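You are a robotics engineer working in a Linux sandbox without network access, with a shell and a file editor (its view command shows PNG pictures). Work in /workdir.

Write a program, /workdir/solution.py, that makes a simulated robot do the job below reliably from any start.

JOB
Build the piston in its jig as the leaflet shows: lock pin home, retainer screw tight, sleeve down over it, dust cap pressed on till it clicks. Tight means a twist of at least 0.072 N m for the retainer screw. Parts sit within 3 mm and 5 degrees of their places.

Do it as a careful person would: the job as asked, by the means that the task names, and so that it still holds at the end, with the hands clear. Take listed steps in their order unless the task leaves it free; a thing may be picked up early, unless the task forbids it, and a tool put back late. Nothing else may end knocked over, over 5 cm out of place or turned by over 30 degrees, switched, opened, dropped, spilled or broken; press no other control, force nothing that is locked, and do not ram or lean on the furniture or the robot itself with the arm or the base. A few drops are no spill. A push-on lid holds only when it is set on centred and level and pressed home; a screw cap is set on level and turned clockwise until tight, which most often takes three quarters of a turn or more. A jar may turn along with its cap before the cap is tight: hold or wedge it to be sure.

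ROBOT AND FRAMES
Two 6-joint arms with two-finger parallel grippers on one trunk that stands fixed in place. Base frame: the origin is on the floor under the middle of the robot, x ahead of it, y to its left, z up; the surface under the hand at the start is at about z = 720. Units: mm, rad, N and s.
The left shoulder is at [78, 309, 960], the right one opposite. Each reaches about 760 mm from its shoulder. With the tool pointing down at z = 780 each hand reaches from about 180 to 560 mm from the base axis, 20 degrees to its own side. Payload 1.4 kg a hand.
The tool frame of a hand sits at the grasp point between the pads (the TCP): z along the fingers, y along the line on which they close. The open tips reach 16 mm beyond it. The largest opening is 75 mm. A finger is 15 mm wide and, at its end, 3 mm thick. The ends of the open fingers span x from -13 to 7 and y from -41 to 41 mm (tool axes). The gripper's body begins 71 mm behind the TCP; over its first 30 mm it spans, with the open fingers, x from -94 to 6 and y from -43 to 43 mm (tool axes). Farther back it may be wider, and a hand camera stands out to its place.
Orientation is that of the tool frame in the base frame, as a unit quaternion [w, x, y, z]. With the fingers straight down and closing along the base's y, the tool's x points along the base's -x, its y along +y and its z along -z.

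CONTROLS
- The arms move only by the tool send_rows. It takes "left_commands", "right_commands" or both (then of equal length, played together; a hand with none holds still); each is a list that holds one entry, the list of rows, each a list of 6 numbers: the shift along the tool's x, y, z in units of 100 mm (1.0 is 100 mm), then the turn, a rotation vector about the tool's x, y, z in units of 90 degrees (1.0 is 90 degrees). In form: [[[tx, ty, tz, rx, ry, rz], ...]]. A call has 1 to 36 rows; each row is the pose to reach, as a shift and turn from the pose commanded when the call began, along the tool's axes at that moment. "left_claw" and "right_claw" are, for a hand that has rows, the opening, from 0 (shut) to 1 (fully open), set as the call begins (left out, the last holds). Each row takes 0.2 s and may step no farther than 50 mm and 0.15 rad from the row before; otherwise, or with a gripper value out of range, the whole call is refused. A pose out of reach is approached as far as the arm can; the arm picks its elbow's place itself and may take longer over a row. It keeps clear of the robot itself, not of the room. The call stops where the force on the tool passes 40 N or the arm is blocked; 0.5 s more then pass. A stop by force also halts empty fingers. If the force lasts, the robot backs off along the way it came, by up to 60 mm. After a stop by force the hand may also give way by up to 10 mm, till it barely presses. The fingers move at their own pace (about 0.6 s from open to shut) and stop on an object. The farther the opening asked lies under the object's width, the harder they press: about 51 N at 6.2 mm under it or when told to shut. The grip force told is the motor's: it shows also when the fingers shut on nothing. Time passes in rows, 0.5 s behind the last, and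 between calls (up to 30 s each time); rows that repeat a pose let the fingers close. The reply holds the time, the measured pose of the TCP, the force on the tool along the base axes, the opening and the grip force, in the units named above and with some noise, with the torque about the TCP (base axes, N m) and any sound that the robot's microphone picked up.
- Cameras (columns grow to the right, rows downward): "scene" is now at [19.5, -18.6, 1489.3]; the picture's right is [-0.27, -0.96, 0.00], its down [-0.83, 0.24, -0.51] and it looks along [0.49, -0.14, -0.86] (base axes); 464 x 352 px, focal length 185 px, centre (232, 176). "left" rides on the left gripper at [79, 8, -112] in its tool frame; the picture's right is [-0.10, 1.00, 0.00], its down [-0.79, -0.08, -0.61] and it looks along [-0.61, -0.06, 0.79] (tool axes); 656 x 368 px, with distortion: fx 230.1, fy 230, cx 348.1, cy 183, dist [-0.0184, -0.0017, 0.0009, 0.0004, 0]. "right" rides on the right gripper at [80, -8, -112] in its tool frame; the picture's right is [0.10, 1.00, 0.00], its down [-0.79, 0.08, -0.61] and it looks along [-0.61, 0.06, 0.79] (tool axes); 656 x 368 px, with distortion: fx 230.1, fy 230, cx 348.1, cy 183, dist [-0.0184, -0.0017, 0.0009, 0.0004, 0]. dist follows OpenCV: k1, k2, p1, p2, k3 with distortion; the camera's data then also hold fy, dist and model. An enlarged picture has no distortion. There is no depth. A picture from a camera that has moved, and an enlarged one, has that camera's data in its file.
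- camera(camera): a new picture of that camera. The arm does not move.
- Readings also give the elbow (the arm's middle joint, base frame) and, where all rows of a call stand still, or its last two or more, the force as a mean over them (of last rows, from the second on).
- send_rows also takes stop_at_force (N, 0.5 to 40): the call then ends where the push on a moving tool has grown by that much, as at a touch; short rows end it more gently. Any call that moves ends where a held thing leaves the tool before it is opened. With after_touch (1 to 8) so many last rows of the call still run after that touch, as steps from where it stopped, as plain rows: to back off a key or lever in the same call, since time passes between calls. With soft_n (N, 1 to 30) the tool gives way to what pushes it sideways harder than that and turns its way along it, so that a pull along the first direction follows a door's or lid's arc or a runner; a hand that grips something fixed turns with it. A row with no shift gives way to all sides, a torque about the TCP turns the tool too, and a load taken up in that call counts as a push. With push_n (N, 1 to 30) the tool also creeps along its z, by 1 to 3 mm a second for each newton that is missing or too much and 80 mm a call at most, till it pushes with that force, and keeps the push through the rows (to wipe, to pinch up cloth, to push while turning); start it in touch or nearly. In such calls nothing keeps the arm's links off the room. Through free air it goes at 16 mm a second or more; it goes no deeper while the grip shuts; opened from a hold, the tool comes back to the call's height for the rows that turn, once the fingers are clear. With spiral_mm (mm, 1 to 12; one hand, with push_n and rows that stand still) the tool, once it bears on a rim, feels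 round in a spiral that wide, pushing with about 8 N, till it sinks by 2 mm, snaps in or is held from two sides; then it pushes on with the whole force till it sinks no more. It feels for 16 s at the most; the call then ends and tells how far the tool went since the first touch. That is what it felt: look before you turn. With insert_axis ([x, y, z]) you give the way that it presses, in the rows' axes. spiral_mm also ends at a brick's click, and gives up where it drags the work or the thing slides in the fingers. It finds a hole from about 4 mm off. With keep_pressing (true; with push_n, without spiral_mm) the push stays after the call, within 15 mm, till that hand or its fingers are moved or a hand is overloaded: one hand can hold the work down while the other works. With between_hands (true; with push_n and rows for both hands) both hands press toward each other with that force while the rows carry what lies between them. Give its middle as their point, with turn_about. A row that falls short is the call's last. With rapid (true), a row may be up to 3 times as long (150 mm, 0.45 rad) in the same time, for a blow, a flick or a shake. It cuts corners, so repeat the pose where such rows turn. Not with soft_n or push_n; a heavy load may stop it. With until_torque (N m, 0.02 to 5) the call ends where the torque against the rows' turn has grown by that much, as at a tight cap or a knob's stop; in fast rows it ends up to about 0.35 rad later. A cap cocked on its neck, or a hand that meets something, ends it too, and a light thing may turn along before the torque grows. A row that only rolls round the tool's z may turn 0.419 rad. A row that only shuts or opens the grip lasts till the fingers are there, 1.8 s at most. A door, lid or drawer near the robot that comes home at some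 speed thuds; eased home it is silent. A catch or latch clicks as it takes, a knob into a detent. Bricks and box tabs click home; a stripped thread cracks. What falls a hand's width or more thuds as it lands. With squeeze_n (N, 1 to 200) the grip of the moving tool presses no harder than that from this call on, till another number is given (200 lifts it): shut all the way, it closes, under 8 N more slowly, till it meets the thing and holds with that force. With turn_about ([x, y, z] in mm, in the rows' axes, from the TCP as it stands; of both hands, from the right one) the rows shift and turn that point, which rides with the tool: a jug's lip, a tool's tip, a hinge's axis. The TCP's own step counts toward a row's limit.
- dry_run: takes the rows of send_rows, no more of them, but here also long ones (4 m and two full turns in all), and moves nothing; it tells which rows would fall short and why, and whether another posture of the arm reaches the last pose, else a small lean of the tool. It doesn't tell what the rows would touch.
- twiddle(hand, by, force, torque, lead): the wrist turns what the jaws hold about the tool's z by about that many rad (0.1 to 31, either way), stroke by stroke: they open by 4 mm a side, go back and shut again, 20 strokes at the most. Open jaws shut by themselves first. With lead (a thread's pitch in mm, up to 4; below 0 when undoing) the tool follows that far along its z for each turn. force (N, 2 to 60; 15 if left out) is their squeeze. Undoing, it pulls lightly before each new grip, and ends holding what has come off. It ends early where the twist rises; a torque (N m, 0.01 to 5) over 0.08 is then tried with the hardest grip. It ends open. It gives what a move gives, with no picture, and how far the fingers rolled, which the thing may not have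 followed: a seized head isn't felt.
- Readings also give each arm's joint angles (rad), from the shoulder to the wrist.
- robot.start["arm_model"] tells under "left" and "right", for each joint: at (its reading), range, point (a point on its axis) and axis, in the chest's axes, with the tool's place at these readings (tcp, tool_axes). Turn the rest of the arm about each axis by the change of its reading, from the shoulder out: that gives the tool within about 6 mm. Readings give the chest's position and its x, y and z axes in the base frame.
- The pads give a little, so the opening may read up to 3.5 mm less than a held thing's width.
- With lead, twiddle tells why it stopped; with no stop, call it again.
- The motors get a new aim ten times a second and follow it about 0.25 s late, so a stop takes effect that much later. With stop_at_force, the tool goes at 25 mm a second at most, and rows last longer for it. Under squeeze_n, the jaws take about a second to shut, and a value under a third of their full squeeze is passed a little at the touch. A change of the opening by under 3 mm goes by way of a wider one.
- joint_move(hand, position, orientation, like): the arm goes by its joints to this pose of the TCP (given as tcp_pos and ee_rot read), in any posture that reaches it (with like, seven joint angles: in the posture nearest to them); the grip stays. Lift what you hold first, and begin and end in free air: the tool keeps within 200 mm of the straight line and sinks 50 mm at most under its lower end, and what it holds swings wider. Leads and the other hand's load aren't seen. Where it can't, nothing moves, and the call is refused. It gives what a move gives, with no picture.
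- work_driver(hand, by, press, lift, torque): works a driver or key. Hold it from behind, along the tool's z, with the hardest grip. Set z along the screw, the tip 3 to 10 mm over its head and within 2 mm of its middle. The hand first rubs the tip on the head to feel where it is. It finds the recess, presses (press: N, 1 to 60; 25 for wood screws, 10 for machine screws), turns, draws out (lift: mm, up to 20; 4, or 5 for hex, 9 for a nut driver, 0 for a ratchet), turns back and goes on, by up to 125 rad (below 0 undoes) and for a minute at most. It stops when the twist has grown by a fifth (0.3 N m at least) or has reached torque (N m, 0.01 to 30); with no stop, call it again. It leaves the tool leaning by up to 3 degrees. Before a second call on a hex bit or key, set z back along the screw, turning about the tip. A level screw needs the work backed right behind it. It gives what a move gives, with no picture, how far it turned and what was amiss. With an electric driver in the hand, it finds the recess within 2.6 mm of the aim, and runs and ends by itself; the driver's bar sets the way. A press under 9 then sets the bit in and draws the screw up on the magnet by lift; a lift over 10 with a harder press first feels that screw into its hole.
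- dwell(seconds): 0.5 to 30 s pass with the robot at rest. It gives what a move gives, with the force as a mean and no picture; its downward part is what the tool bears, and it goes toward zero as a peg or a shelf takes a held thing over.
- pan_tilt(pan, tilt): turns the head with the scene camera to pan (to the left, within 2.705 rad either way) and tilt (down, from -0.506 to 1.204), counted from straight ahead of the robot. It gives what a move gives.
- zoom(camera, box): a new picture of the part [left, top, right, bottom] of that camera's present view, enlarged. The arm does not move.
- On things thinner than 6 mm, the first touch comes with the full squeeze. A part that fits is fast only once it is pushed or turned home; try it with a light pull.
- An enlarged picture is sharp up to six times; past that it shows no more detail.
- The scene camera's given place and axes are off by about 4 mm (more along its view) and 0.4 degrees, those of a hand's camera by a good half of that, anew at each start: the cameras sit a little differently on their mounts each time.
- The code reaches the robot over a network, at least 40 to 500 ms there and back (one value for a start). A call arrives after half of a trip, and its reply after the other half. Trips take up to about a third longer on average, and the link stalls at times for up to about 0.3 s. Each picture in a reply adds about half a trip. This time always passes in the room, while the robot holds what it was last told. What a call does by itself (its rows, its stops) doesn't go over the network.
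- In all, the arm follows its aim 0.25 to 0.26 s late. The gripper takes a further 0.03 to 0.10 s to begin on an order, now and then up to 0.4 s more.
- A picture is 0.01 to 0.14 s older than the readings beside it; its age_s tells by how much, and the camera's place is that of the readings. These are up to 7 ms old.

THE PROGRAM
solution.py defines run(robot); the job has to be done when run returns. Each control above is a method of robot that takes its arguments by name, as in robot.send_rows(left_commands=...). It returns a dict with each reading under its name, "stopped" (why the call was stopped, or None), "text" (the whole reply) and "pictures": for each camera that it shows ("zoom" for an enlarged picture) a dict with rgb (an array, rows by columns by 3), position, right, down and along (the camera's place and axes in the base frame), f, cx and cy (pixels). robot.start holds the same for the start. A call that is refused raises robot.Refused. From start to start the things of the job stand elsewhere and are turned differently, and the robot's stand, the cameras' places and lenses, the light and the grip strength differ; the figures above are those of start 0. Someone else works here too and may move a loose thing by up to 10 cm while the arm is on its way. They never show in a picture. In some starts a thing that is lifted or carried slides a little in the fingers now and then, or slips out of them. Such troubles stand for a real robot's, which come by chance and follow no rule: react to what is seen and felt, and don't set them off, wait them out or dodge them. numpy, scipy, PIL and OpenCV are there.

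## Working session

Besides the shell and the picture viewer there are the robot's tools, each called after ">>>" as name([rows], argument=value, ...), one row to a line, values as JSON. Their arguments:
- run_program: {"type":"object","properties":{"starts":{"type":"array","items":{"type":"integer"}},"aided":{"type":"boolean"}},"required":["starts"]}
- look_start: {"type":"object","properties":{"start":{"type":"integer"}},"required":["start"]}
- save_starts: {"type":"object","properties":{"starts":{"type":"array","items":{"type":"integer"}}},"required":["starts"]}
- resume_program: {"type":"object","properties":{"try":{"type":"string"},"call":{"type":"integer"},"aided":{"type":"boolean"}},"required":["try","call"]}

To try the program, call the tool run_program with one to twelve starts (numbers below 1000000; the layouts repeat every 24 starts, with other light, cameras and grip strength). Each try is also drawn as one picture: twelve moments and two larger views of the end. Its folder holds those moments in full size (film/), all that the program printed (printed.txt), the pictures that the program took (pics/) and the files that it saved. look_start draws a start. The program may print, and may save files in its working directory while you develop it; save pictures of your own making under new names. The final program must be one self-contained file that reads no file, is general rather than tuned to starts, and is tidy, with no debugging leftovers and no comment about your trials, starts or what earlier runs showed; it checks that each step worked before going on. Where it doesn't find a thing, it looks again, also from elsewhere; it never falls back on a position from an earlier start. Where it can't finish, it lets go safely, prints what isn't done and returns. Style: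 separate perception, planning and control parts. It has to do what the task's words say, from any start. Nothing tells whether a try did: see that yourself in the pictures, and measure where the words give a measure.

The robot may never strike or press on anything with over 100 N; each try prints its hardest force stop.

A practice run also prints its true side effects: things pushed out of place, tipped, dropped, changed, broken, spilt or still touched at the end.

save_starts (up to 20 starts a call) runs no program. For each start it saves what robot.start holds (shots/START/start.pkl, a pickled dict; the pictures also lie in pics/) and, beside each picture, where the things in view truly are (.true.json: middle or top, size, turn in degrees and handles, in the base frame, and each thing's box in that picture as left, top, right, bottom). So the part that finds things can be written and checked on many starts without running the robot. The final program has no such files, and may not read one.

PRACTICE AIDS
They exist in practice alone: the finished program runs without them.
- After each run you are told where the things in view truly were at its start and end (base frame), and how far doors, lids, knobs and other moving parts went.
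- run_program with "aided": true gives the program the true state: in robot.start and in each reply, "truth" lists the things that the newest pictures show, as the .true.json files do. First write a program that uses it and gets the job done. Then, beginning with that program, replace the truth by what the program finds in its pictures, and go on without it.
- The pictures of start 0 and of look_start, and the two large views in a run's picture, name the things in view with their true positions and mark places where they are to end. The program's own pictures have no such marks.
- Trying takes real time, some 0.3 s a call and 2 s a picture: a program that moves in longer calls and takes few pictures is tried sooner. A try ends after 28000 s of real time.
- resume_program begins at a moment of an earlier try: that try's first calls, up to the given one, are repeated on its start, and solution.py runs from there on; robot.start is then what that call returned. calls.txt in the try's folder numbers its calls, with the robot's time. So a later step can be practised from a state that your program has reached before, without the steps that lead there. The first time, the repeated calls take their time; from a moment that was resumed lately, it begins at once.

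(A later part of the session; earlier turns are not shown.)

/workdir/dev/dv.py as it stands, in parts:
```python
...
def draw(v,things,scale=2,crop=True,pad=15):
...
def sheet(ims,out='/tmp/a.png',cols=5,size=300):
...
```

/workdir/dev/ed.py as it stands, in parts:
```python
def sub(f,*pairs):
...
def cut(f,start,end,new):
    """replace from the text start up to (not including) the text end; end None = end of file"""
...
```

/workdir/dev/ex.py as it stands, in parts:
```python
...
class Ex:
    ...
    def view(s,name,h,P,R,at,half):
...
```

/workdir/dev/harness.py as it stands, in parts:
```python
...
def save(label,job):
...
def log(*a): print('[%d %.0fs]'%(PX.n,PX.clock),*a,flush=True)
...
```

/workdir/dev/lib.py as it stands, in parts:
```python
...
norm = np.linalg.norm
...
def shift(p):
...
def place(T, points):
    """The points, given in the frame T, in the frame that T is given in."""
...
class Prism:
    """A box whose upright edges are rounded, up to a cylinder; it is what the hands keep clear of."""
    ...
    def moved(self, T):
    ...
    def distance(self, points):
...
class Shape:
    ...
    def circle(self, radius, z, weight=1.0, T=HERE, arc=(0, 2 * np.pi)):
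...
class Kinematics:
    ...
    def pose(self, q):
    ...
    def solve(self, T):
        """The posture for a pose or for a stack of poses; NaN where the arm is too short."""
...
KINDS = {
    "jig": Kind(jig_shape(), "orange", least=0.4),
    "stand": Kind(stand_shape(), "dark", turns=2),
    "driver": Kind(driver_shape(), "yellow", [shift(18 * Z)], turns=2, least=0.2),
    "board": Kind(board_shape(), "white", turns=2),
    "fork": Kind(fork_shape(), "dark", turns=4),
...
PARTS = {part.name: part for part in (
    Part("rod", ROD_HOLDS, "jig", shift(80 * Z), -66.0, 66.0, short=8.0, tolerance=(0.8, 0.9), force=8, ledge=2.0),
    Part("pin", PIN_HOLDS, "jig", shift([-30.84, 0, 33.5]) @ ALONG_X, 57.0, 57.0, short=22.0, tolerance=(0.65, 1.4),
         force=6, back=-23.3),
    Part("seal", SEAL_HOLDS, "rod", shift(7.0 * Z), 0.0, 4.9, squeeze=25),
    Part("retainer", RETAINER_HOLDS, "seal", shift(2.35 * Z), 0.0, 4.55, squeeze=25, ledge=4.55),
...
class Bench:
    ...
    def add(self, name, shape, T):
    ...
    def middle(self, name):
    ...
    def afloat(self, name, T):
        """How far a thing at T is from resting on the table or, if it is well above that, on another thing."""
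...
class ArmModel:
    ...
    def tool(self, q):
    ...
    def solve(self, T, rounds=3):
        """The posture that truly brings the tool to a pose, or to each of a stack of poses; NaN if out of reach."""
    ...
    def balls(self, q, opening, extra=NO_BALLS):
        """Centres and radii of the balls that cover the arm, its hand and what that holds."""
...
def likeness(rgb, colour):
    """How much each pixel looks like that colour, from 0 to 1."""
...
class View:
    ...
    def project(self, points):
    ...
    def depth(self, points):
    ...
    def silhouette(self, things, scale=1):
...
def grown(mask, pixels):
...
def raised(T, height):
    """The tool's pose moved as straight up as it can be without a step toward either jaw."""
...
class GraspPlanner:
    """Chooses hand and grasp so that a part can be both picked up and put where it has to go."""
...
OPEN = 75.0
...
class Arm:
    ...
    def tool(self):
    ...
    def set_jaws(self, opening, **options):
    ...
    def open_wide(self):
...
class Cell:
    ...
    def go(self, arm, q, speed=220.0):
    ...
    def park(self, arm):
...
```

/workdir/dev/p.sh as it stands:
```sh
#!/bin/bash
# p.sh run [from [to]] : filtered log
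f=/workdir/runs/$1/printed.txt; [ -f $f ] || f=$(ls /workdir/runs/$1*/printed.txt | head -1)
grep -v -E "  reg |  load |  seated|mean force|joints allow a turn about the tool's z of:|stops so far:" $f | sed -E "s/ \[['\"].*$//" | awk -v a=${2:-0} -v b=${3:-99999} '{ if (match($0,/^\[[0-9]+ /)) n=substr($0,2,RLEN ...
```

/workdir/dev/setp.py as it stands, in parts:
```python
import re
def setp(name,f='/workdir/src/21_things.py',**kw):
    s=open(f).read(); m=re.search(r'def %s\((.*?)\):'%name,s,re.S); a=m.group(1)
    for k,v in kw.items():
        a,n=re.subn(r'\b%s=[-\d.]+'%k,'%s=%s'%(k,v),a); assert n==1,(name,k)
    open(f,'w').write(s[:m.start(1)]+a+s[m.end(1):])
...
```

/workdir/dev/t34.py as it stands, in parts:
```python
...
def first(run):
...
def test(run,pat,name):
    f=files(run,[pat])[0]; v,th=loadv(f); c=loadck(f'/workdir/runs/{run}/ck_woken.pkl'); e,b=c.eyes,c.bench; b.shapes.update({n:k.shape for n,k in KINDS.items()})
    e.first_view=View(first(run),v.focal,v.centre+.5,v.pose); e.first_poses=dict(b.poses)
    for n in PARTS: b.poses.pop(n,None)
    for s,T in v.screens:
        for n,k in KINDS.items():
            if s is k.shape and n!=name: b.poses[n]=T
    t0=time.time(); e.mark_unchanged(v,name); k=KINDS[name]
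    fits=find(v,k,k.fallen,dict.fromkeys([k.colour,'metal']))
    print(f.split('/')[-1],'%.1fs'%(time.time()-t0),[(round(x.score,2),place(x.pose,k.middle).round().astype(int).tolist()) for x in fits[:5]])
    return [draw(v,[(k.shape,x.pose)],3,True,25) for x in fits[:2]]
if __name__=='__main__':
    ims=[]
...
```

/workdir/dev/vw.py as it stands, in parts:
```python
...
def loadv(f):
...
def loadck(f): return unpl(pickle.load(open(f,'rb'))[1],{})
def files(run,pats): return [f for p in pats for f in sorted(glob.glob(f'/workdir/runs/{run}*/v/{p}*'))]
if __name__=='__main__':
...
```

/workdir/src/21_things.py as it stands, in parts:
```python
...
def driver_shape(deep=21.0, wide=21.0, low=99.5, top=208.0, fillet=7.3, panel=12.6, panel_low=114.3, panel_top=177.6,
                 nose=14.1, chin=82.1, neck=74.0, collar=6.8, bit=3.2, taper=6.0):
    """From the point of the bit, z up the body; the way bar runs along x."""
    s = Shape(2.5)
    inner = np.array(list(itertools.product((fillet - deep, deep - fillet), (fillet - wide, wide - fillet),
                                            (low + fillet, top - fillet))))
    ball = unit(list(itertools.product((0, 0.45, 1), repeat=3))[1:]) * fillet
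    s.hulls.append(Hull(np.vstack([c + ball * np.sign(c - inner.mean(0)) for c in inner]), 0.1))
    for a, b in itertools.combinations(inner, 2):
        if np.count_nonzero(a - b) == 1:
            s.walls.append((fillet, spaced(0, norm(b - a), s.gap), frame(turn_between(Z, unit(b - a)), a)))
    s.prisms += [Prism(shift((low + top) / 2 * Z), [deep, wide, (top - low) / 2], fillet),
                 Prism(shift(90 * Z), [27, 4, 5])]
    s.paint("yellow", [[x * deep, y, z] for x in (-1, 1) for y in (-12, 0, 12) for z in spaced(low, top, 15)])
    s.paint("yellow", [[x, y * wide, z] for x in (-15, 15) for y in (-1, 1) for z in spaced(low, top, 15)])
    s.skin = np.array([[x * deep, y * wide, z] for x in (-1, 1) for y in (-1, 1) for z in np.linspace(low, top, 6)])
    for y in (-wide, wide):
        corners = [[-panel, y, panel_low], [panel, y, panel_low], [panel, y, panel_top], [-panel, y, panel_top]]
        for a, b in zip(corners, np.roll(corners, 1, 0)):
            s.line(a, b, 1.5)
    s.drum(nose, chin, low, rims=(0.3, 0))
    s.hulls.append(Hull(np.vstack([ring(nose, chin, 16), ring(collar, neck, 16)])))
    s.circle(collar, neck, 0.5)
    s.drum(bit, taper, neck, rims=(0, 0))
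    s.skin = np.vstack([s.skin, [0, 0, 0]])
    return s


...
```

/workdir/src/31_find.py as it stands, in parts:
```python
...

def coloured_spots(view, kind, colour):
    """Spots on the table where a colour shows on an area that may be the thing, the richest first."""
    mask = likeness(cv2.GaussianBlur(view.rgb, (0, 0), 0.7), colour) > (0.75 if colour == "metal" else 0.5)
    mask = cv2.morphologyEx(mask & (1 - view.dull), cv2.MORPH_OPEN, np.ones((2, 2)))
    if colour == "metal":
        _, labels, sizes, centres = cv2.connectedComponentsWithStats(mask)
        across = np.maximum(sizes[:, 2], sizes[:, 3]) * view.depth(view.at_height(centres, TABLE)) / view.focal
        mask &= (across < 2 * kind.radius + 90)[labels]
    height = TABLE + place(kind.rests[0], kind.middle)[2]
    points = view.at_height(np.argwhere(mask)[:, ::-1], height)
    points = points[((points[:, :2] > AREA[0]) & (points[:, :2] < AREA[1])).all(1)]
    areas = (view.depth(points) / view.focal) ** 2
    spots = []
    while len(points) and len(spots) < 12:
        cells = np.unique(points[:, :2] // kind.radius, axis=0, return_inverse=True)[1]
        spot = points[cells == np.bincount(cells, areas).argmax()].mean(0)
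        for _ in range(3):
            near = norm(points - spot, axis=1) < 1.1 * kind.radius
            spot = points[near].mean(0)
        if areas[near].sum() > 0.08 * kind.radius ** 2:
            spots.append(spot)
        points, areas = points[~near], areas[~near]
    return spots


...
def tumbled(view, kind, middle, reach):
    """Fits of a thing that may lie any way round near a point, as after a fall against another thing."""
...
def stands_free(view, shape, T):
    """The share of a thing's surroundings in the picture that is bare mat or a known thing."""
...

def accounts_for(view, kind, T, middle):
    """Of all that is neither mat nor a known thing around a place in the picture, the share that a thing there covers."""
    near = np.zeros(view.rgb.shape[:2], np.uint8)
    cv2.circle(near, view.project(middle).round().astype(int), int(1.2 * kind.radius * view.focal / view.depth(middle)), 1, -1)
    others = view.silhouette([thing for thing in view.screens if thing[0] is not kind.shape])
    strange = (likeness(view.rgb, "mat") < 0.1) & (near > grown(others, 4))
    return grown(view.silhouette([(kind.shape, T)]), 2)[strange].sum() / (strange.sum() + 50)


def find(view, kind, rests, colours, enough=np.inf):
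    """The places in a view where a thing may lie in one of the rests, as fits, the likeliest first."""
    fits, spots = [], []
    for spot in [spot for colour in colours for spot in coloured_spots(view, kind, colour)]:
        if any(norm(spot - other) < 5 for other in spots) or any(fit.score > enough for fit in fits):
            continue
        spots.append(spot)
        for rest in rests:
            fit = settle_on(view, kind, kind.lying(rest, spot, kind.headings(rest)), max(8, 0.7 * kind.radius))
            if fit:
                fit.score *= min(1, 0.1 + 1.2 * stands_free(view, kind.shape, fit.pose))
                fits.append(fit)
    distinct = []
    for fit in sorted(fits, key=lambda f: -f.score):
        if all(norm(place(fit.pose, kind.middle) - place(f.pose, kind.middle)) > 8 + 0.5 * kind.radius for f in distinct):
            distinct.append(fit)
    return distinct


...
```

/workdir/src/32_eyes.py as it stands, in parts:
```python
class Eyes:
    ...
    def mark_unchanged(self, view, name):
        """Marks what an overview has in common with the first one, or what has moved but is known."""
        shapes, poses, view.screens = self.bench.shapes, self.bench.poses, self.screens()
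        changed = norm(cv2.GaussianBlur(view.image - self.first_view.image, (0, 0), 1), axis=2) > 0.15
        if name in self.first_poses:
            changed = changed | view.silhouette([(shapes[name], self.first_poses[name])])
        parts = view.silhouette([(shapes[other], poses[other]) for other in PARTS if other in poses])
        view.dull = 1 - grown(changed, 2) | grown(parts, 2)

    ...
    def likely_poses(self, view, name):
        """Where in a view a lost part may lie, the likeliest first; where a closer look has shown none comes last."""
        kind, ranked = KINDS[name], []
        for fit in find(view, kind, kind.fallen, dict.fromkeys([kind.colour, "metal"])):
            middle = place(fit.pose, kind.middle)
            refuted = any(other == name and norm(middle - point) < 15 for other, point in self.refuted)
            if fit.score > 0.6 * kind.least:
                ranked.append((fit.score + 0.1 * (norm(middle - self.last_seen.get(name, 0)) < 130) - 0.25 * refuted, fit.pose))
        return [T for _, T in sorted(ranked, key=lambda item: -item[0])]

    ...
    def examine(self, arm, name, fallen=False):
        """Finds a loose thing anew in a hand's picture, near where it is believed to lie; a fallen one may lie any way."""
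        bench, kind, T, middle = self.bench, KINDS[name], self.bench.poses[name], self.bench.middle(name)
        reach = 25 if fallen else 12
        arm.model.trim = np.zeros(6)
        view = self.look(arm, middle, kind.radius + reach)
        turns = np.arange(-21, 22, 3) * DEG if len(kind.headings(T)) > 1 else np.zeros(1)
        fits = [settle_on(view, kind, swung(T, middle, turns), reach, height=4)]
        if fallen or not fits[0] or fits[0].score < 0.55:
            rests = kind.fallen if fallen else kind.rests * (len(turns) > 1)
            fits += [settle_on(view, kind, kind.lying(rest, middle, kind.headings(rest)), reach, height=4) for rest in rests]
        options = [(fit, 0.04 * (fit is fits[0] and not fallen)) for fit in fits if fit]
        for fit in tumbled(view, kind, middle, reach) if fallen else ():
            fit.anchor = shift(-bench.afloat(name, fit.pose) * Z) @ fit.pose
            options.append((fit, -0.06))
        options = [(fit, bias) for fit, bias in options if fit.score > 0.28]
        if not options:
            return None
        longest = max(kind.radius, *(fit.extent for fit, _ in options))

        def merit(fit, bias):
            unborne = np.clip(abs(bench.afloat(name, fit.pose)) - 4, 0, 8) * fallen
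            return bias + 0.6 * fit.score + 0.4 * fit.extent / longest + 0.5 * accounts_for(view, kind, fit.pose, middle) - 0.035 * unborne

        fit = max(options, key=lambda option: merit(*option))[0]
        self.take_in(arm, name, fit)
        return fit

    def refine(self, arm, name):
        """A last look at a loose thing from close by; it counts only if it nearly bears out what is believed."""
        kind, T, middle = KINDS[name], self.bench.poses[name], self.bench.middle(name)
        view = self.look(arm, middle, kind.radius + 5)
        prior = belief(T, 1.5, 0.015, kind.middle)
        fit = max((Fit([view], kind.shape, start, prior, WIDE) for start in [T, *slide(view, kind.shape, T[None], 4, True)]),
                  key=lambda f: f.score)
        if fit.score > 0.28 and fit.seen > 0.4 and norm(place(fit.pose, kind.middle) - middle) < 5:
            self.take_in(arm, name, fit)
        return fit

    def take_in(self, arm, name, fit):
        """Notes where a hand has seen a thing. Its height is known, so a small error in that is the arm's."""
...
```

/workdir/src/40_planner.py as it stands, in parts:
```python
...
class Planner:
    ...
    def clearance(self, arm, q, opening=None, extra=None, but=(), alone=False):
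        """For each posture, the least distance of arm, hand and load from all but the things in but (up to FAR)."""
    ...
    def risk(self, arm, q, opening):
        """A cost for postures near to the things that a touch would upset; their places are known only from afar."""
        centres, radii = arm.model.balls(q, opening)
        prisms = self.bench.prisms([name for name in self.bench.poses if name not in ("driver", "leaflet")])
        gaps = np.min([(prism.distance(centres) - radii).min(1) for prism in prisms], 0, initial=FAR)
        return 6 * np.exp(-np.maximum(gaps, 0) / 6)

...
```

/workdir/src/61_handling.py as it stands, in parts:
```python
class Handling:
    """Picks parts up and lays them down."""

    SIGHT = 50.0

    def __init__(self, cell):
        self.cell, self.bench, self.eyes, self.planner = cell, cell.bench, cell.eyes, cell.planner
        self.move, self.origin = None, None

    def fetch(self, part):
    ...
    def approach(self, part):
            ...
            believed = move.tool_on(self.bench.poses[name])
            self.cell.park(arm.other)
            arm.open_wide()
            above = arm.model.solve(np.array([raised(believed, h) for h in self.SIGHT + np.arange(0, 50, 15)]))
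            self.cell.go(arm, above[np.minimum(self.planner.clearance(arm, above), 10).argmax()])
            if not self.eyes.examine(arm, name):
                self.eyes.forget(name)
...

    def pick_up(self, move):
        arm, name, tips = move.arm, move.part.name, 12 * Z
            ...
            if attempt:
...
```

```bash
cd /workdir/dev; cat > t33.py <<'EOF'
from t34 import *
rows=[]
for run,pat in (('028_start1','*c324_search*'),('028_start10','*c686_search*'),('028_start2','*c918_search*')):
    b,_=loadv([f for f in files(run,[pat]) if run+'/' in f][0]); a=first(run)
    L=lambda x: np.log(cv2.GaussianBlur(np.float32(x),(0,0),0.8)+6)
    d=L(b.rgb)-L(a); shade=cv2.GaussianBlur(d.mean(2),(0,0),4)
    m=norm(d-np.clip(shade,-.6,.6)[...,None],axis=2)>0.2
    rows.append(np.hstack([b.rgb,np.uint8(np.where(grown(m,2)[...,None],b.rgb*1.5,0).clip(0,255))])[150:600][:,np.r_[250:1150,1642:2542]])
Image.fromarray(np.vstack(rows)).resize((1300,975)).save('/tmp/a.png')
EOF
python3 t33.py
```

```text
(no output)
```

View /tmp/a.png

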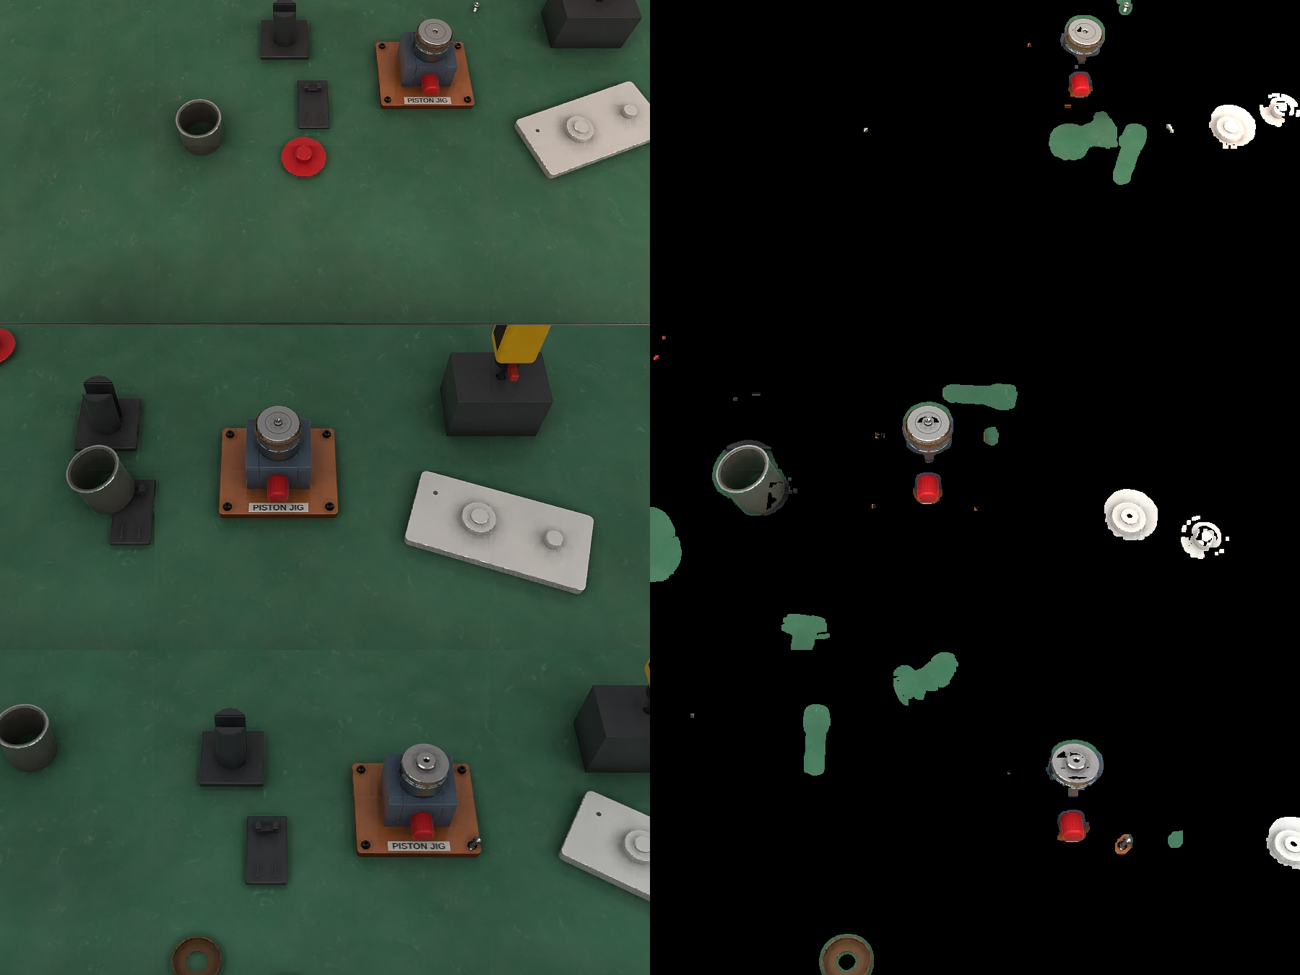

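```bash
cd /workdir/dev; cat > /tmp/e.py <<'EOF'
from ed import *
sub('32_eyes.py',('''        changed = norm(cv2.GaussianBlur(view.image - self.first_view.image, (0, 0), 1), axis=2) > 0.15
        if name in self.first_poses:
            changed = changed | view''','''        changed = differences(view, self.first_view)
        if name in self.first_poses:
            changed |= view'''),
('''            if fit.score > 0.6 * kind.least:
                ranked.append((fit.score + 0.1''','''            score = fit.score * (1 - 0.7 * view.dull[view.silhouette([(kind.shape, fit.pose)]) > 0].mean())
            if score > 0.5 * kind.least:
                ranked.append((score + 0.1'''))
sub('31_find.py',('''def coloured_spots''','''def differences(a, b):
    """Where two pictures from the same place differ by more than a soft shadow."""
    change = np.subtract(*(np.log(cv2.GaussianBlur(np.float32(view.rgb), (0, 0), 0.8) + 6) for view in (a, b)))
    shadow = np.clip(cv2.GaussianBlur(change.mean(2), (0, 0), 4), -0.6, 0.6)
    return cv2.morphologyEx(np.uint8(norm(change - shadow[..., None], axis=2) > 0.2), cv2.MORPH_OPEN, np.ones((3, 3)))


def coloured_spots'''))
sub('dev/t34.py',("""    fits=find(v,k,k.fallen,dict.fromkeys([k.colour,'metal']))
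""","""    fits=find(v,k,k.fallen,dict.fromkeys([k.colour,'metal']))
    for x in fits: x.score*=(1-0.7*v.dull[v.silhouette([(k.shape,x.pose)])>0].mean())
    fits.sort(key=lambda x:-x.score)
"""),("(round(x.score,2),","(float(round(x.score,2)),"))
sub('dev/vw.py',("f'/workdir/runs/{run}*/v/{p}*'","f'/workdir/runs/{run}/v/{p}*'"))
EOF
PYTHONPATH=. python3 /tmp/e.py && cd .. && python3 build.py lib && cd dev && python3 t34.py 028_start10 028_start2 028_start4 028_start1; cat > t26.py <<'EOF'
"""offline examine on a saved view: RUN pat name ..."""
from vw import *
import sys
a=sys.argv[1:]; ims=[]
for run,pat,name in zip(a[::3],a[1::3],a[2::3]):
  for f in files(run,pat.split(',')):
    c=loadck(f'/workdir/runs/{run}/ck_woken.pkl'); v,th=loadv(f); e=c.eyes; b=c.bench; kind=KINDS[name]
    b.shapes.update({n:k.shape for n,k in KINDS.items()})
    for n in PARTS: b.poses.pop(n,None)
    for s,T in v.screens:
        for n,k in KINDS.items():
            if s is k.shape: b.poses[n]=T
    b.poses[name]=th[0][1]; e.look=lambda *a: v; e.take_in=lambda *a: None
    t0=time.time(); fit=e.examine(c.arms[1],name,fallen=True)
    print(f.split('/')[-1],fit and ('score %.2f ext %.1f acc %.2f free %.2f afloat %.1f'%(fit.score,fit.extent/kind.radius,accounts_for(v,kind,fit.pose,b.middle(name)),stands_free(v,kind.shape,fit.pose),b.afloat(name,fit.pose)),place(fit.pose,kind.middle),fit.pose[:3,2]),'%.1fs'%(time.time()-t0))
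    ims.append(draw(v,[(kind.shape,fit.pose if fit else th[0][1])],1.5,True,40))
sheet(ims,'/tmp/b.png',cols=5,size=260)
EOF
python3 t26.py 028_start2 '*st_screw*' screw 028_start1 '*st_screw*' screw 028_start10 '*st_sleeve*' sleeve 028_start4 '*c169_st*' pin
```

```text
004_c66_search_rod.pkl 7.6s [(0.6, [487, -245, 736])]
011_c97_search_rod.pkl 4.7s [(0.5, [302, 2, 736])]
193_c686_search_sleeve.pkl 7.5s [(0.4, [451, 196, 749]), (0.11, [384, -213, 749]), (0.08, [420, -223, 760]), (0.06, [351, -291, 749]), (0.06, [403, -262, 760])]
063_c240_search_seal.pkl 2.0s [(0.35, [447, -432, 723]), (0.18, [438, -423, 745]), (0.13, [423, -390, 735]), (0.06, [509, -177, 745]), (0.05, [520, -188, 723])]
074_c272_search_seal.pkl 3.1s [(0.68, [324, 156, 735]), (0.13, [500, -142, 735]), (0.12, [421, -382, 735]), (0.08, [517, -176, 735]), (0.05, [500, -192, 745])]
221_c918_search_screw.pkl 7.2s [(0.59, [425, -210, 735]), (0.48, [431, -213, 724]), (0.41, [411, -386, 735]), (0.38, [428, -372, 735]), (0.35, [415, -402, 735])]
230_c961_search_screw.pkl 7.0s [(0.59, [425, -210, 735]), (0.48, [431, -213, 724]), (0.41, [411, -386, 735]), (0.4, [428, -372, 735]), (0.33, [435, -382, 728])]
247_c1039_search_cap.pkl 3.7s [(0.37, [463, -28, 731]), (0.11, [421, -386, 729]), (0.06, [437, -189, 742]), (0.06, [311, 159, 730])]
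251_c1050_search_cap.pkl 3.5s [(0.38, [463, -28, 730]), (0.11, [421, -386, 729]), (0.06, [437, -189, 742]), (0.06, [312, 159, 730])]
027_c144_search_pin.pkl 2.9s [(0.57, [546, -338, 729])]
031_c166_search_pin.pkl 5.9s [(0.58, [536, -334, 741]), (0.41, [702, -393, 729]), (0.27, [710, -421, 729]), (0.25, [754, -416, 741]), (0.11, [779, -482, 741])]
094_c348_search_retainer.pkl 4.1s [(0.31, [426, -282, 745]), (0.26, [472, -271, 745]), (0.24, [477, -272, 724]), (0.18, [414, -365, 735]), (0.12, [457, -259, 724])]
108_c324_search_screw.pkl 6.0s [(0.45, [483, -389, 735]), (0.44, [467, -407, 735]), (0.39, [466, -394, 727]), (0.38, [495, -466, 735]), (0.3, [488, -397, 727])]
222_c920_st_screw_l.pkl ('score 0.33 ext 1.1 acc 0.37 free 0.35 afloat 0.2', array([287.25,  57.09, 727.45]), array([-0.,  0.,  1.])) 4.9s
231_c964_st_screw_l.pkl ('score 0.52 ext 1.3 acc 0.45 free 0.50 afloat 2.9', array([283.21,  75.37, 732.26]), array([-0.96, -0.28,  0.1 ])) 5.2s
239_c993_st_screw_l.pkl ('score 0.62 ext 1.9 acc 0.40 free 0.42 afloat 5.0', array([295.52, 161.4 , 734.66]), array([-0.92,  0.35,  0.16])) 5.3s
109_c326_st_screw_r.pkl ('score 0.70 ext 5.1 acc 0.97 free 1.00 afloat 0.4', array([ 692.66, -293.39,  727.57]), array([ 0., -0.,  1.])) 3.9s
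194_c689_st_sleeve_r.pkl ('score 0.61 ext 1.0 acc 0.65 free 0.63 afloat -0.1', array([ 149.45, -433.25,  748.48]), array([1.  , 0.  , 0.03])) 4.0s
196_c698_st_sleeve_r.pkl ('score 0.57 ext 0.5 acc 0.60 free 0.73 afloat -1.6', array([ 158.67, -463.63,  756.63]), array([-0.01,  0.88, -0.47])) 4.9s
198_c710_st_sleeve_r.pkl ('score 0.60 ext 0.9 acc 0.72 free 0.71 afloat 2.3', array([ 176.35, -418.18,  751.35]), array([ 0.  , -1.  ,  0.06])) 4.8s
200_c719_st_sleeve_r.pkl ('score 0.66 ext 0.8 acc 0.72 free 0.39 afloat 0.8', array([ 119.81, -424.71,  753.67]), array([-0.97, -0.  ,  0.23])) 3.6s
202_c728_st_sleeve_r.pkl ('score 0.61 ext 1.1 acc 0.79 free 0.45 afloat -0.2', array([ 148.54, -421.11,  748.64]), array([1.  , 0.  , 0.02])) 4.2s
032_c169_st_pin_r.pkl ('score 0.42 ext 1.1 acc 0.97 free 0.98 afloat -1.2', array([ 541.87, -338.52,  728.99]), array([-0.4 , -0.91, -0.13])) 5.7s
```

```bash
cd /workdir; W=200 dev/p.sh 028_start4 140 172; sed -n 145,166p runs/028_start4/calls.txt | cut -c1-150
```

```text
[144 359s] pick_out pin [ 545. -337.  729.] [-0.38 -0.91 -0.18]
[145 365s] jaws r 75.0 -> 74.5
[147 371s] examine pin right {'fallen': True} 0.45 at [ 543.77 -337.41  729.46] [-0.42 -0.9  -0.13] moved [-1.23 -0.19  0.  ] turn [-2.81  1.19 -2.39] dz 1.8 scores [0.45 0.31 0.25 0.21]
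[147 371s]    truth [('lock pin', None, None)]
[147 371s] choose pin right hold 2 LAY cost 10.1 spare 18 skew 0 tilt -20 slope 0 | tilt -18 slope 0
[150 395s] examine pin right  0.37 at [ 544.39 -337.1   729.46] [-0.42 -0.89 -0.17] moved [0.61 0.31 0.  ] turn [ 1.66 -1.15 -0.08] dz -0.1 scores [0.37 0.3  0.26 0.2 ]
[151 399s] line r off [ 0.33 -0.07  0.34] rot [ 0.19 -0.15 -0.15]
[152 401s] line r off [ 0.54 -0.57  0.36] rot [-0.19 -0.11 -0.12]
[153 401s] refine pin score 0.40 seen 1.00 moved [0.18 0.26 0.  ] turn [-0.45  0.14  0.36] dz -1.6
[154 404s] line r off [ 2.63 -1.68  2.  ] rot [-0.33 -0.59 -0.09]
[155 406s] advance (-0.3,) off [ 2.18 -1.94  0.45] rot [-0.22 -0.42 -0.05]
[156 408s] jaws r 0 -> 9.7
   [reply 157] stopped in row 9 (right hand): the held thing left the tool; the commanded pose is now the measured one heard None False
pin: the pin slipped out of the fingers
[166 419s] pick_out pin [ 544. -339.  730.] [-0.32 -0.93 -0.19]
[167 424s] jaws r 75.0 -> 74.9
[169 429s] examine pin right {'fallen': True} 0.41 at [ 541.82 -338.61  729.53] [-0.4  -0.91 -0.14] moved [-2.11 -0.04  0.  ] turn [-2.98  1.07 -4.87] dz 1.4 scores [0.41 0.33 0.23 0.21]
[169 429s]    truth [('lock pin', None, None)]
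[169 429s] choose pin right hold 2 LAY cost 11.4 spare 18 skew 0 tilt -16 slope 9 | tilt -12 slope 0
[172 453s] examine pin right  0.4 at [ 542.41 -339.02  729.53] [-0.39 -0.91 -0.14] moved [ 0.59 -0.41  0.  ] turn [0.08 0.17 0.93] dz -0.5 scores [0.4  0.29 0.26 0.24]
145 365.0 s send_rows
146 370.8 s send_rows
147 371.0 s zoom
148 389.8 s send_rows
149 394.9 s send_rows
150 395.1 s zoom
151 399.1 s send_rows
152 401.0 s send_rows
153 401.3 s zoom
154 403.6 s send_rows
155 405.8 s send_rows
156 408.0 s send_rows
157 410.8 s send_rows
158 411.8 s joint_move
159 412.7 s joint_move
160 418.9 s send_rows
161 419.1 s zoom
162 419.4 s zoom
163 419.7 s zoom
164 420.1 s zoom
165 420.4 s zoom
166 420.8 s zoom
```

```bash
cd /workdir/dev; cat > /tmp/t.py <<'EOF'
from vw import *
a,_=loadv(files('028_start4',['*c144_search*'])[0]); b,_=loadv(files('028_start4',['*c166_search*'])[0])
ims=[Image.fromarray(v.rgb[0:420,850:1300]) for v in (a,b)]
for p in ('*c147_st*','*c150_ex*','*c153_rf*'):
    v,th=loadv(files('028_start4',[p])[0]); ims.append(Image.fromarray(v.rgb))
sheet(ims,cols=3,size=430)
c=loadck('/workdir/runs/028_start4/ck_rod.pkl'); print(c.bench.poses['driver'][:3,3],c.bench.poses['stand'][:3,3], c.bench.poses['jig'][:3,3])
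L=[l.split() for l in open('/workdir/runs/028_start4/lag.txt')]
arm=c.arms[1]; pr=[p.moved(c.bench.poses['driver']) for p in KINDS['driver'].shape.prisms]
for l in L:
    if l[0]=='right':
        q=np.array(l[2:8],float); ce,r=arm.model.balls(q,75); d=np.min([p.distance(ce)-r for p in pr],0)
        if d.min()<45: print(l[1],q,'%.1f'%d.min(),d.argmin(),arm.model.tool(q)[:3,3])
EOF
PYTHONPATH=. python3 /tmp/t.py
```

```text
Traceback (most recent call last):
  File "/tmp/t.py", line 1, in <module>
    from vw import *
  File "/workdir/dev/vw.py", line 2, in <module>
    from dv import *
  File "/workdir/dev/dv.py", line 2, in <module>
    from lib import *
  File "/workdir/dev/lib.py", line 10, in <module>
    import cv2
ModuleNotFoundError: No module named 'cv2'
```

```bash
cd /workdir/dev; cp /tmp/t.py t35.py; python3 t35.py
```

```text
[ 609.68 -351.73  738.22] [ 610.97 -351.66  720.26] [530.11 -99.89 720.  ]
follow [ 0.09  0.76 -0.01 -0.75 -0.06  1.67] 40.5 39 [ 498.75 -317.74  794.59]
follow [-0.31  0.8  -0.1  -0.78  0.4  -1.69] 3.2 54 [ 538.59 -336.88  818.65]
follow [-0.32  0.91 -0.06 -0.95  0.43 -1.69] 16.3 63 [ 541.81 -341.2   767.83]
follow [-0.32  0.95 -0.06 -0.99  0.42 -1.69] 17.4 18 [ 542.16 -342.25  749.55]
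follow [-0.31  0.98 -0.07 -1.01  0.41 -1.68] 18.4 18 [ 544.74 -340.61  741.18]
follow [ 0.12  0.9  -0.26 -0.56 -0.07  1.53] 35.0 39 [ 511.16 -305.18  793.18]
follow [-0.26  0.65  0.15 -1.03  0.24 -1.74] 16.1 51 [ 526.33 -334.59  815.83]
follow [-0.26  0.78  0.13 -1.16  0.25 -1.72] 9.3 63 [ 537.51 -338.79  770.41]
follow [-0.27  0.83  0.13 -1.2   0.25 -1.72] 12.8 63 [ 538.56 -339.93  751.65]
follow [-0.27  0.87  0.11 -1.2   0.25 -1.74] 19.7 63 [ 539.94 -340.52  741.05]
follow [ 0.12  0.84 -0.22 -0.64 -0.21 -0.57] 36.5 10 [ 485.69 -261.99  801.13]
follow [ 0.11  0.87 -0.18 -0.71 -0.24 -0.62] 35.5 10 [ 486.04 -268.66  778.95]
follow [ 0.1   0.89 -0.14 -0.77 -0.24 -0.6 ] 36.1 10 [ 483.11 -272.5   761.52]
follow [ 0.1   0.92 -0.13 -0.79 -0.24 -0.59] 37.1 10 [ 478.87 -275.81  749.47]
follow [ 0.11  0.91 -0.15 -0.75 -0.24 -0.61] 38.6 10 [ 479.12 -270.73  757.53]
follow [ 0.1   0.91 -0.13 -0.8  -0.24 -0.59] 35.5 10 [ 481.95 -275.33  751.39]
follow [ 0.11  0.89 -0.15 -0.75 -0.24 -0.61] 36.6 10 [ 482.52 -271.29  764.56]
follow [ 0.1   0.91 -0.14 -0.79 -0.24 -0.59] 36.1 10 [ 482.52 -272.9   751.85]
follow [-0.35  0.69  0.15 -1.28  0.48  0.8 ] 40.3 11 [ 527.96 -412.07  794.95]
follow [-0.35  0.73  0.17 -1.36  0.48  0.77] 39.6 11 [ 528.18 -412.67  773.79]
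follow [-0.35  0.77  0.18 -1.4   0.48  0.79] 40.6 11 [ 527.09 -411.87  756.78]
follow [-0.35  0.8   0.18 -1.43  0.48  0.79] 37.7 67 [ 526.35 -412.46  745.81]
follow [-0.07  0.53  0.48 -1.74  0.76 -0.3 ] 32.7 44 [ 506.19 -205.42  840.57]
```

View /tmp/a.png

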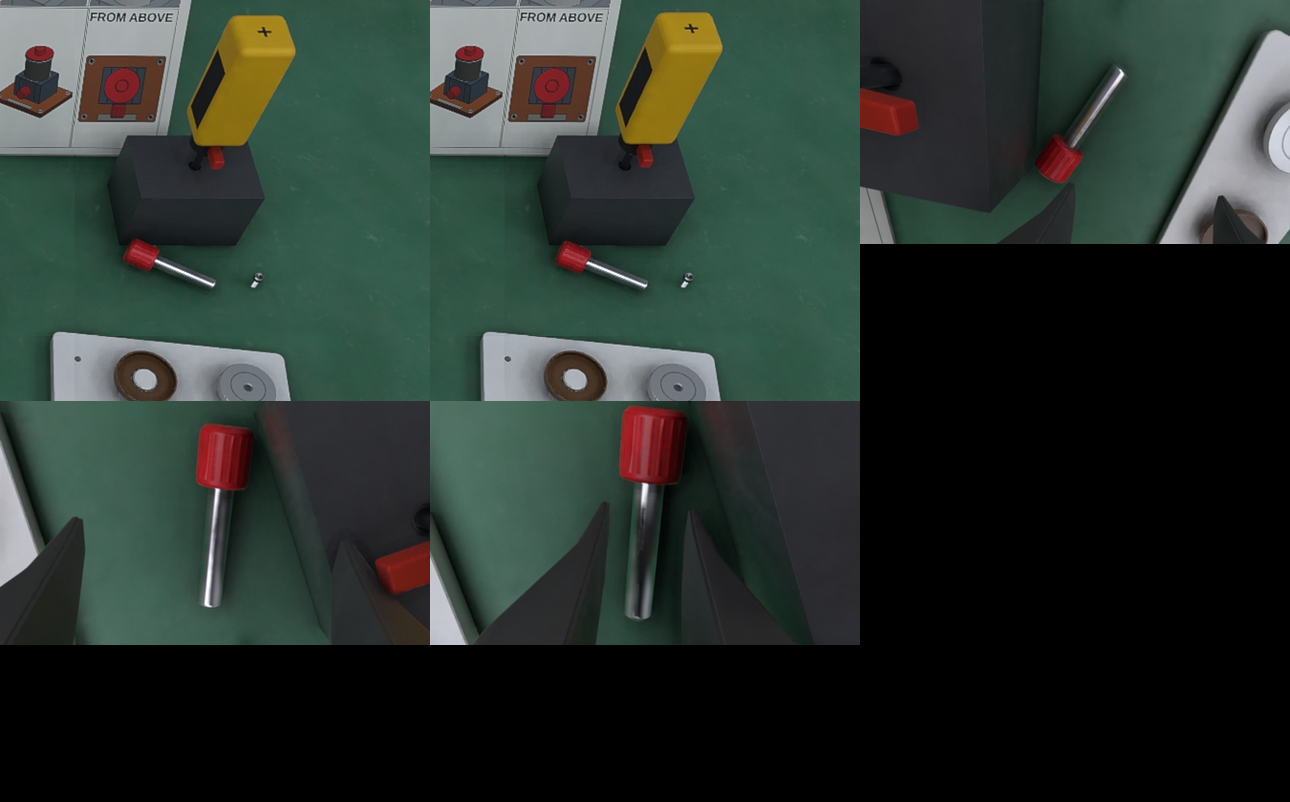

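```bash
cd /workdir/dev; cat > /tmp/e.py <<'EOF'
from ed import *
sub('21_things.py',('''    s.prisms += [Prism(shift((low + top) / 2 * Z), [deep, wide, (top - low) / 2], fillet),
                 Prism(shift(90 * Z), [27, 4, 5])]''','''    s.prisms += [Prism(shift((low + top) / 2 * Z), np.add([deep, wide, (top - low) / 2], berth), fillet + berth),
                 Prism(shift(90 * Z), np.add([27, 4, 5], berth), berth)]'''),('bit=3.2, taper=6.0):','bit=3.2, taper=6.0, berth=8.0):'),
 ('''the way bar runs along x."""''','''the way bar runs along x. The hands give it a berth."""'''))
sub('40_planner.py',('return 6 * np.exp(-np.maximum(gaps, 0) / 6)','return 4 * np.exp(-np.maximum(gaps, 0) / 5)'))
sub('61_handling.py',('''            self.cell.park(arm.other)
            arm.open_wide()
            above = arm.model.solve(np.array([raised(believed, h) for h in self.SIGHT + np.arange(0, 50, 15)]))
            self.cell.go(arm, above[np.minimum(self.planner.clearance(arm, above), 10).argmax()])
''','''            self.hover(arm, believed, move.opening)
'''),('''    def pick_up(self''','''    def hover(self, arm, T, least):
        """Brings a hand over the pose T, with the jaws wide open for a free view if there is room for that."""
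        self.cell.park(arm.other)
        above = arm.model.solve(np.array([raised(T, height) for height in self.SIGHTS]))
        opening = OPEN if self.planner.clearance(arm, above[:-1], OPEN).max() > 7 else least
        if abs(arm.width - opening) > 3:
            arm.set_jaws(opening)
        self.cell.go(arm, above[np.minimum(self.planner.clearance(arm, above), 7).argmax()])

    def pick_up(self'''),('    SIGHT = 50.0\n','    SIGHTS = (50, 65, 80, 95, GraspPlanner.LIFT)\n'))
sub('31_find.py',('< 2 * kind.radius + 90)','< 4 * kind.radius)'))
cut('31_find.py','def accounts_for','def find(view','''def accounts_for(view, kind, T, middle):
    """Of all that is neither mat nor a known thing around a place in the picture, the share that a thing there covers."""
    near = np.zeros(view.rgb.shape[:2], np.uint8)
    cv2.circle(near, view.project(middle).round().astype(int), int(1.2 * kind.radius * view.focal / view.depth(middle)), 1, -1)
    own = view.silhouette([(kind.shape, T)])
    known = grown(view.silhouette([thing for thing in view.screens if thing[0] is not kind.shape]), 4)
    known[(own > 0) & (likeness(view.rgb, "white") + likeness(view.rgb, "orange") < 0.3)] = 0
    strange = (likeness(view.rgb, "mat") < 0.1) & (near > known)
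    return grown(own, 2)[strange].sum() / (strange.sum() + 50)


''')
cut('32_eyes.py','        options = [(fit, 0.04','    def refine(self','''        laid = [fit for fit in fits if fit]
        leaning = tumbled(view, kind, middle, reach) if fallen else []
        longest = max([kind.radius] + [fit.extent for fit in laid + leaning])
        best, most = None, 0
        for fit in [fit for fit in laid + leaning if fit.score > 0.28]:
            share, afloat = accounts_for(view, kind, fit.pose, middle), bench.afloat(name, fit.pose) * fallen
            merit = 0.6 * fit.score + 0.4 * fit.extent / longest + 0.5 * share - 0.035 * np.clip(abs(afloat) - 4, 0, 8)
            merit += -0.06 if fit in leaning else 0.04 * (fit is fits[0] and not fallen)
            if fit in leaning:
                fit.anchor = shift(-afloat * Z) @ fit.pose
            if merit > most and (not fallen or fit.extent / kind.radius + 3 * share > 3.5):
                best, most = fit, merit
        if best:
            self.take_in(arm, name, best)
        return best

''')
sub('32_eyes.py',('leaning = tumbled','askew = tumbled'),('laid + leaning])','laid + askew])'),('laid + leaning if','laid + askew if'),('-0.06 if fit in leaning','-0.06 if fit in askew'),('if fit in leaning:','if fit in askew:'))
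sub('32_eyes.py',('askew = tumbled','tilted = tumbled'),('laid + askew])','laid + tilted])'),('laid + askew if','laid + tilted if'),('-0.06 if fit in askew','-0.06 if fit in tilted'),('if fit in askew:','if fit in tilted:'))
EOF
python3 - < /tmp/e.py && cd .. && python3 build.py lib && cd dev && (python3 t26.py 028_start2 '*st_screw*' screw 028_start1 '*st_screw*' screw 028_start10 '*c689_st*,*c710_st*,*c728_st*' sleeve 028_start4 '*st_pin*' pin 028_start4 '*st_ret*' retainer 028_start10 '*st_rod*' rod > /tmp/o1.txt 2>&1 &  python3 t34.py 028_start1; python3 t26.py 028_start2 '*c248_st*,*c275_st*,*c311_st*,*c350_st*,*c382_st*,*c414_st*,*c451_st*' seal 028_start2 '*c1041_st*,*c1058_st*' cap; wait; cat /tmp/o1.txt) | sed 's/array//g'
```

```text
108_c324_search_screw.pkl 8.1s [(0.66, [694, -295, 727]), (0.65, [684, -290, 739]), (0.38, [495, -466, 735]), (0.24, [505, -477, 735]), (0.17, [527, -204, 735])]
068_c248_st_seal_r.pkl ('score 0.65 ext 6.9 acc 0.92 free 0.65 afloat 3.2', ([ 446.52, -433.5 ,  736.19]), ([ 0.36, -0.22,  0.91])) 6.3s
075_c275_st_seal_l.pkl ('score 0.68 ext 4.5 acc 1.00 free 1.00 afloat 2.2', ([328.07, 157.47, 725.71]), ([ 0.,  0., -1.])) 6.2s
082_c311_st_seal_l.pkl ('score 0.61 ext 6.6 acc 0.98 free 0.99 afloat 0.3', ([314.02, 148.94, 723.77]), ([-0., -0.,  1.])) 6.4s
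089_c350_st_seal_l.pkl ('score 0.69 ext 4.8 acc 1.00 free 1.00 afloat 0.8', ([311.61, 156.38, 726.18]), ([-0.08,  0.02, -1.  ])) 5.5s
096_c382_st_seal_l.pkl ('score 0.64 ext 6.9 acc 0.98 free 0.96 afloat 5.2', ([310.23, 151.81, 730.07]), ([ 0.04, -0.05,  1.  ])) 5.1s
102_c414_st_seal_l.pkl ('score 0.60 ext 6.3 acc 0.97 free 0.91 afloat 4.2', ([372.42, 222.87, 730.03]), ([-0.09,  0.05,  0.99])) 5.8s
110_c451_st_seal_l.pkl ('score 0.66 ext 4.4 acc 1.00 free 1.00 afloat 13.7', ([310.08, 159.  , 737.19]), ([ 0., -0., -1.])) 5.2s
248_c1041_st_cap_r.pkl ('score 0.56 ext 7.8 acc 1.00 free 1.00 afloat 3.7', ([462.62, -27.41, 733.78]), ([-0.06,  0.14, -0.99])) 7.9s
255_c1058_st_cap_r.pkl ('score 0.54 ext 6.3 acc 1.00 free 1.00 afloat 2.5', ([463.9 , -28.19, 732.52]), ([-0.07,  0.12, -0.99])) 6.9s
222_c920_st_screw_l.pkl None 8.1s
231_c964_st_screw_l.pkl None 8.1s
239_c993_st_screw_l.pkl None 8.2s
109_c326_st_screw_r.pkl ('score 0.70 ext 5.1 acc 0.97 free 1.00 afloat 0.4', ([ 692.66, -293.39,  727.57]), ([ 0., -0.,  1.])) 6.7s
194_c689_st_sleeve_r.pkl None 4.7s
198_c710_st_sleeve_r.pkl None 5.6s
202_c728_st_sleeve_r.pkl ('score 0.61 ext 1.1 acc 0.82 free 0.42 afloat 3.4', ([ 146.75, -422.3 ,  753.46]), ([ 0.  , -0.99,  0.1 ])) 5.2s
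028_c147_st_pin_r.pkl ('score 0.44 ext 1.3 acc 0.97 free 0.99 afloat -2.6', ([ 543.69, -336.65,  728.04]), ([-0.43, -0.89, -0.14])) 6.9s
032_c169_st_pin_r.pkl ('score 0.42 ext 1.1 acc 0.97 free 0.98 afloat -1.2', ([ 541.87, -338.52,  728.99]), ([-0.4 , -0.91, -0.13])) 6.5s
095_c350_st_retainer_r.pkl ('score 0.59 ext 5.2 acc 0.99 free 0.99 afloat 0.1', ([ 478.22, -273.19,  733.81]), ([ 0.48, -0.05,  0.87])) 3.8s
005_c68_st_rod_r.pkl ('score 0.56 ext 3.6 acc 0.94 free 0.82 afloat -1.0', ([ 486.21, -245.48,  735.39]), ([0.24, 0.93, 0.27])) 20.9s
012_c100_st_rod_r.pkl ('score 0.49 ext 3.5 acc 1.00 free 0.98 afloat -0.3', ([302.11,   3.51, 735.81]), ([-0.84,  0.48,  0.26])) 18.0s
015_c117_st_rod_l.pkl ('score 0.58 ext 4.6 acc 0.99 free 0.74 afloat -0.3', ([302.34,   0.16, 735.64]), ([-0.84,  0.48,  0.26])) 19.4s
018_c133_st_rod_r.pkl ('score 0.49 ext 3.6 acc 1.00 free 0.91 afloat -0.3', ([302.14,   3.3 , 735.89]), ([-0.84,  0.48,  0.26])) 19.2s
023_c158_st_rod_l.pkl ('score 0.56 ext 4.1 acc 0.99 free 0.90 afloat -0.5', ([307.41, 151.6 , 735.43]), ([0.42, 0.87, 0.25])) 17.0s
```

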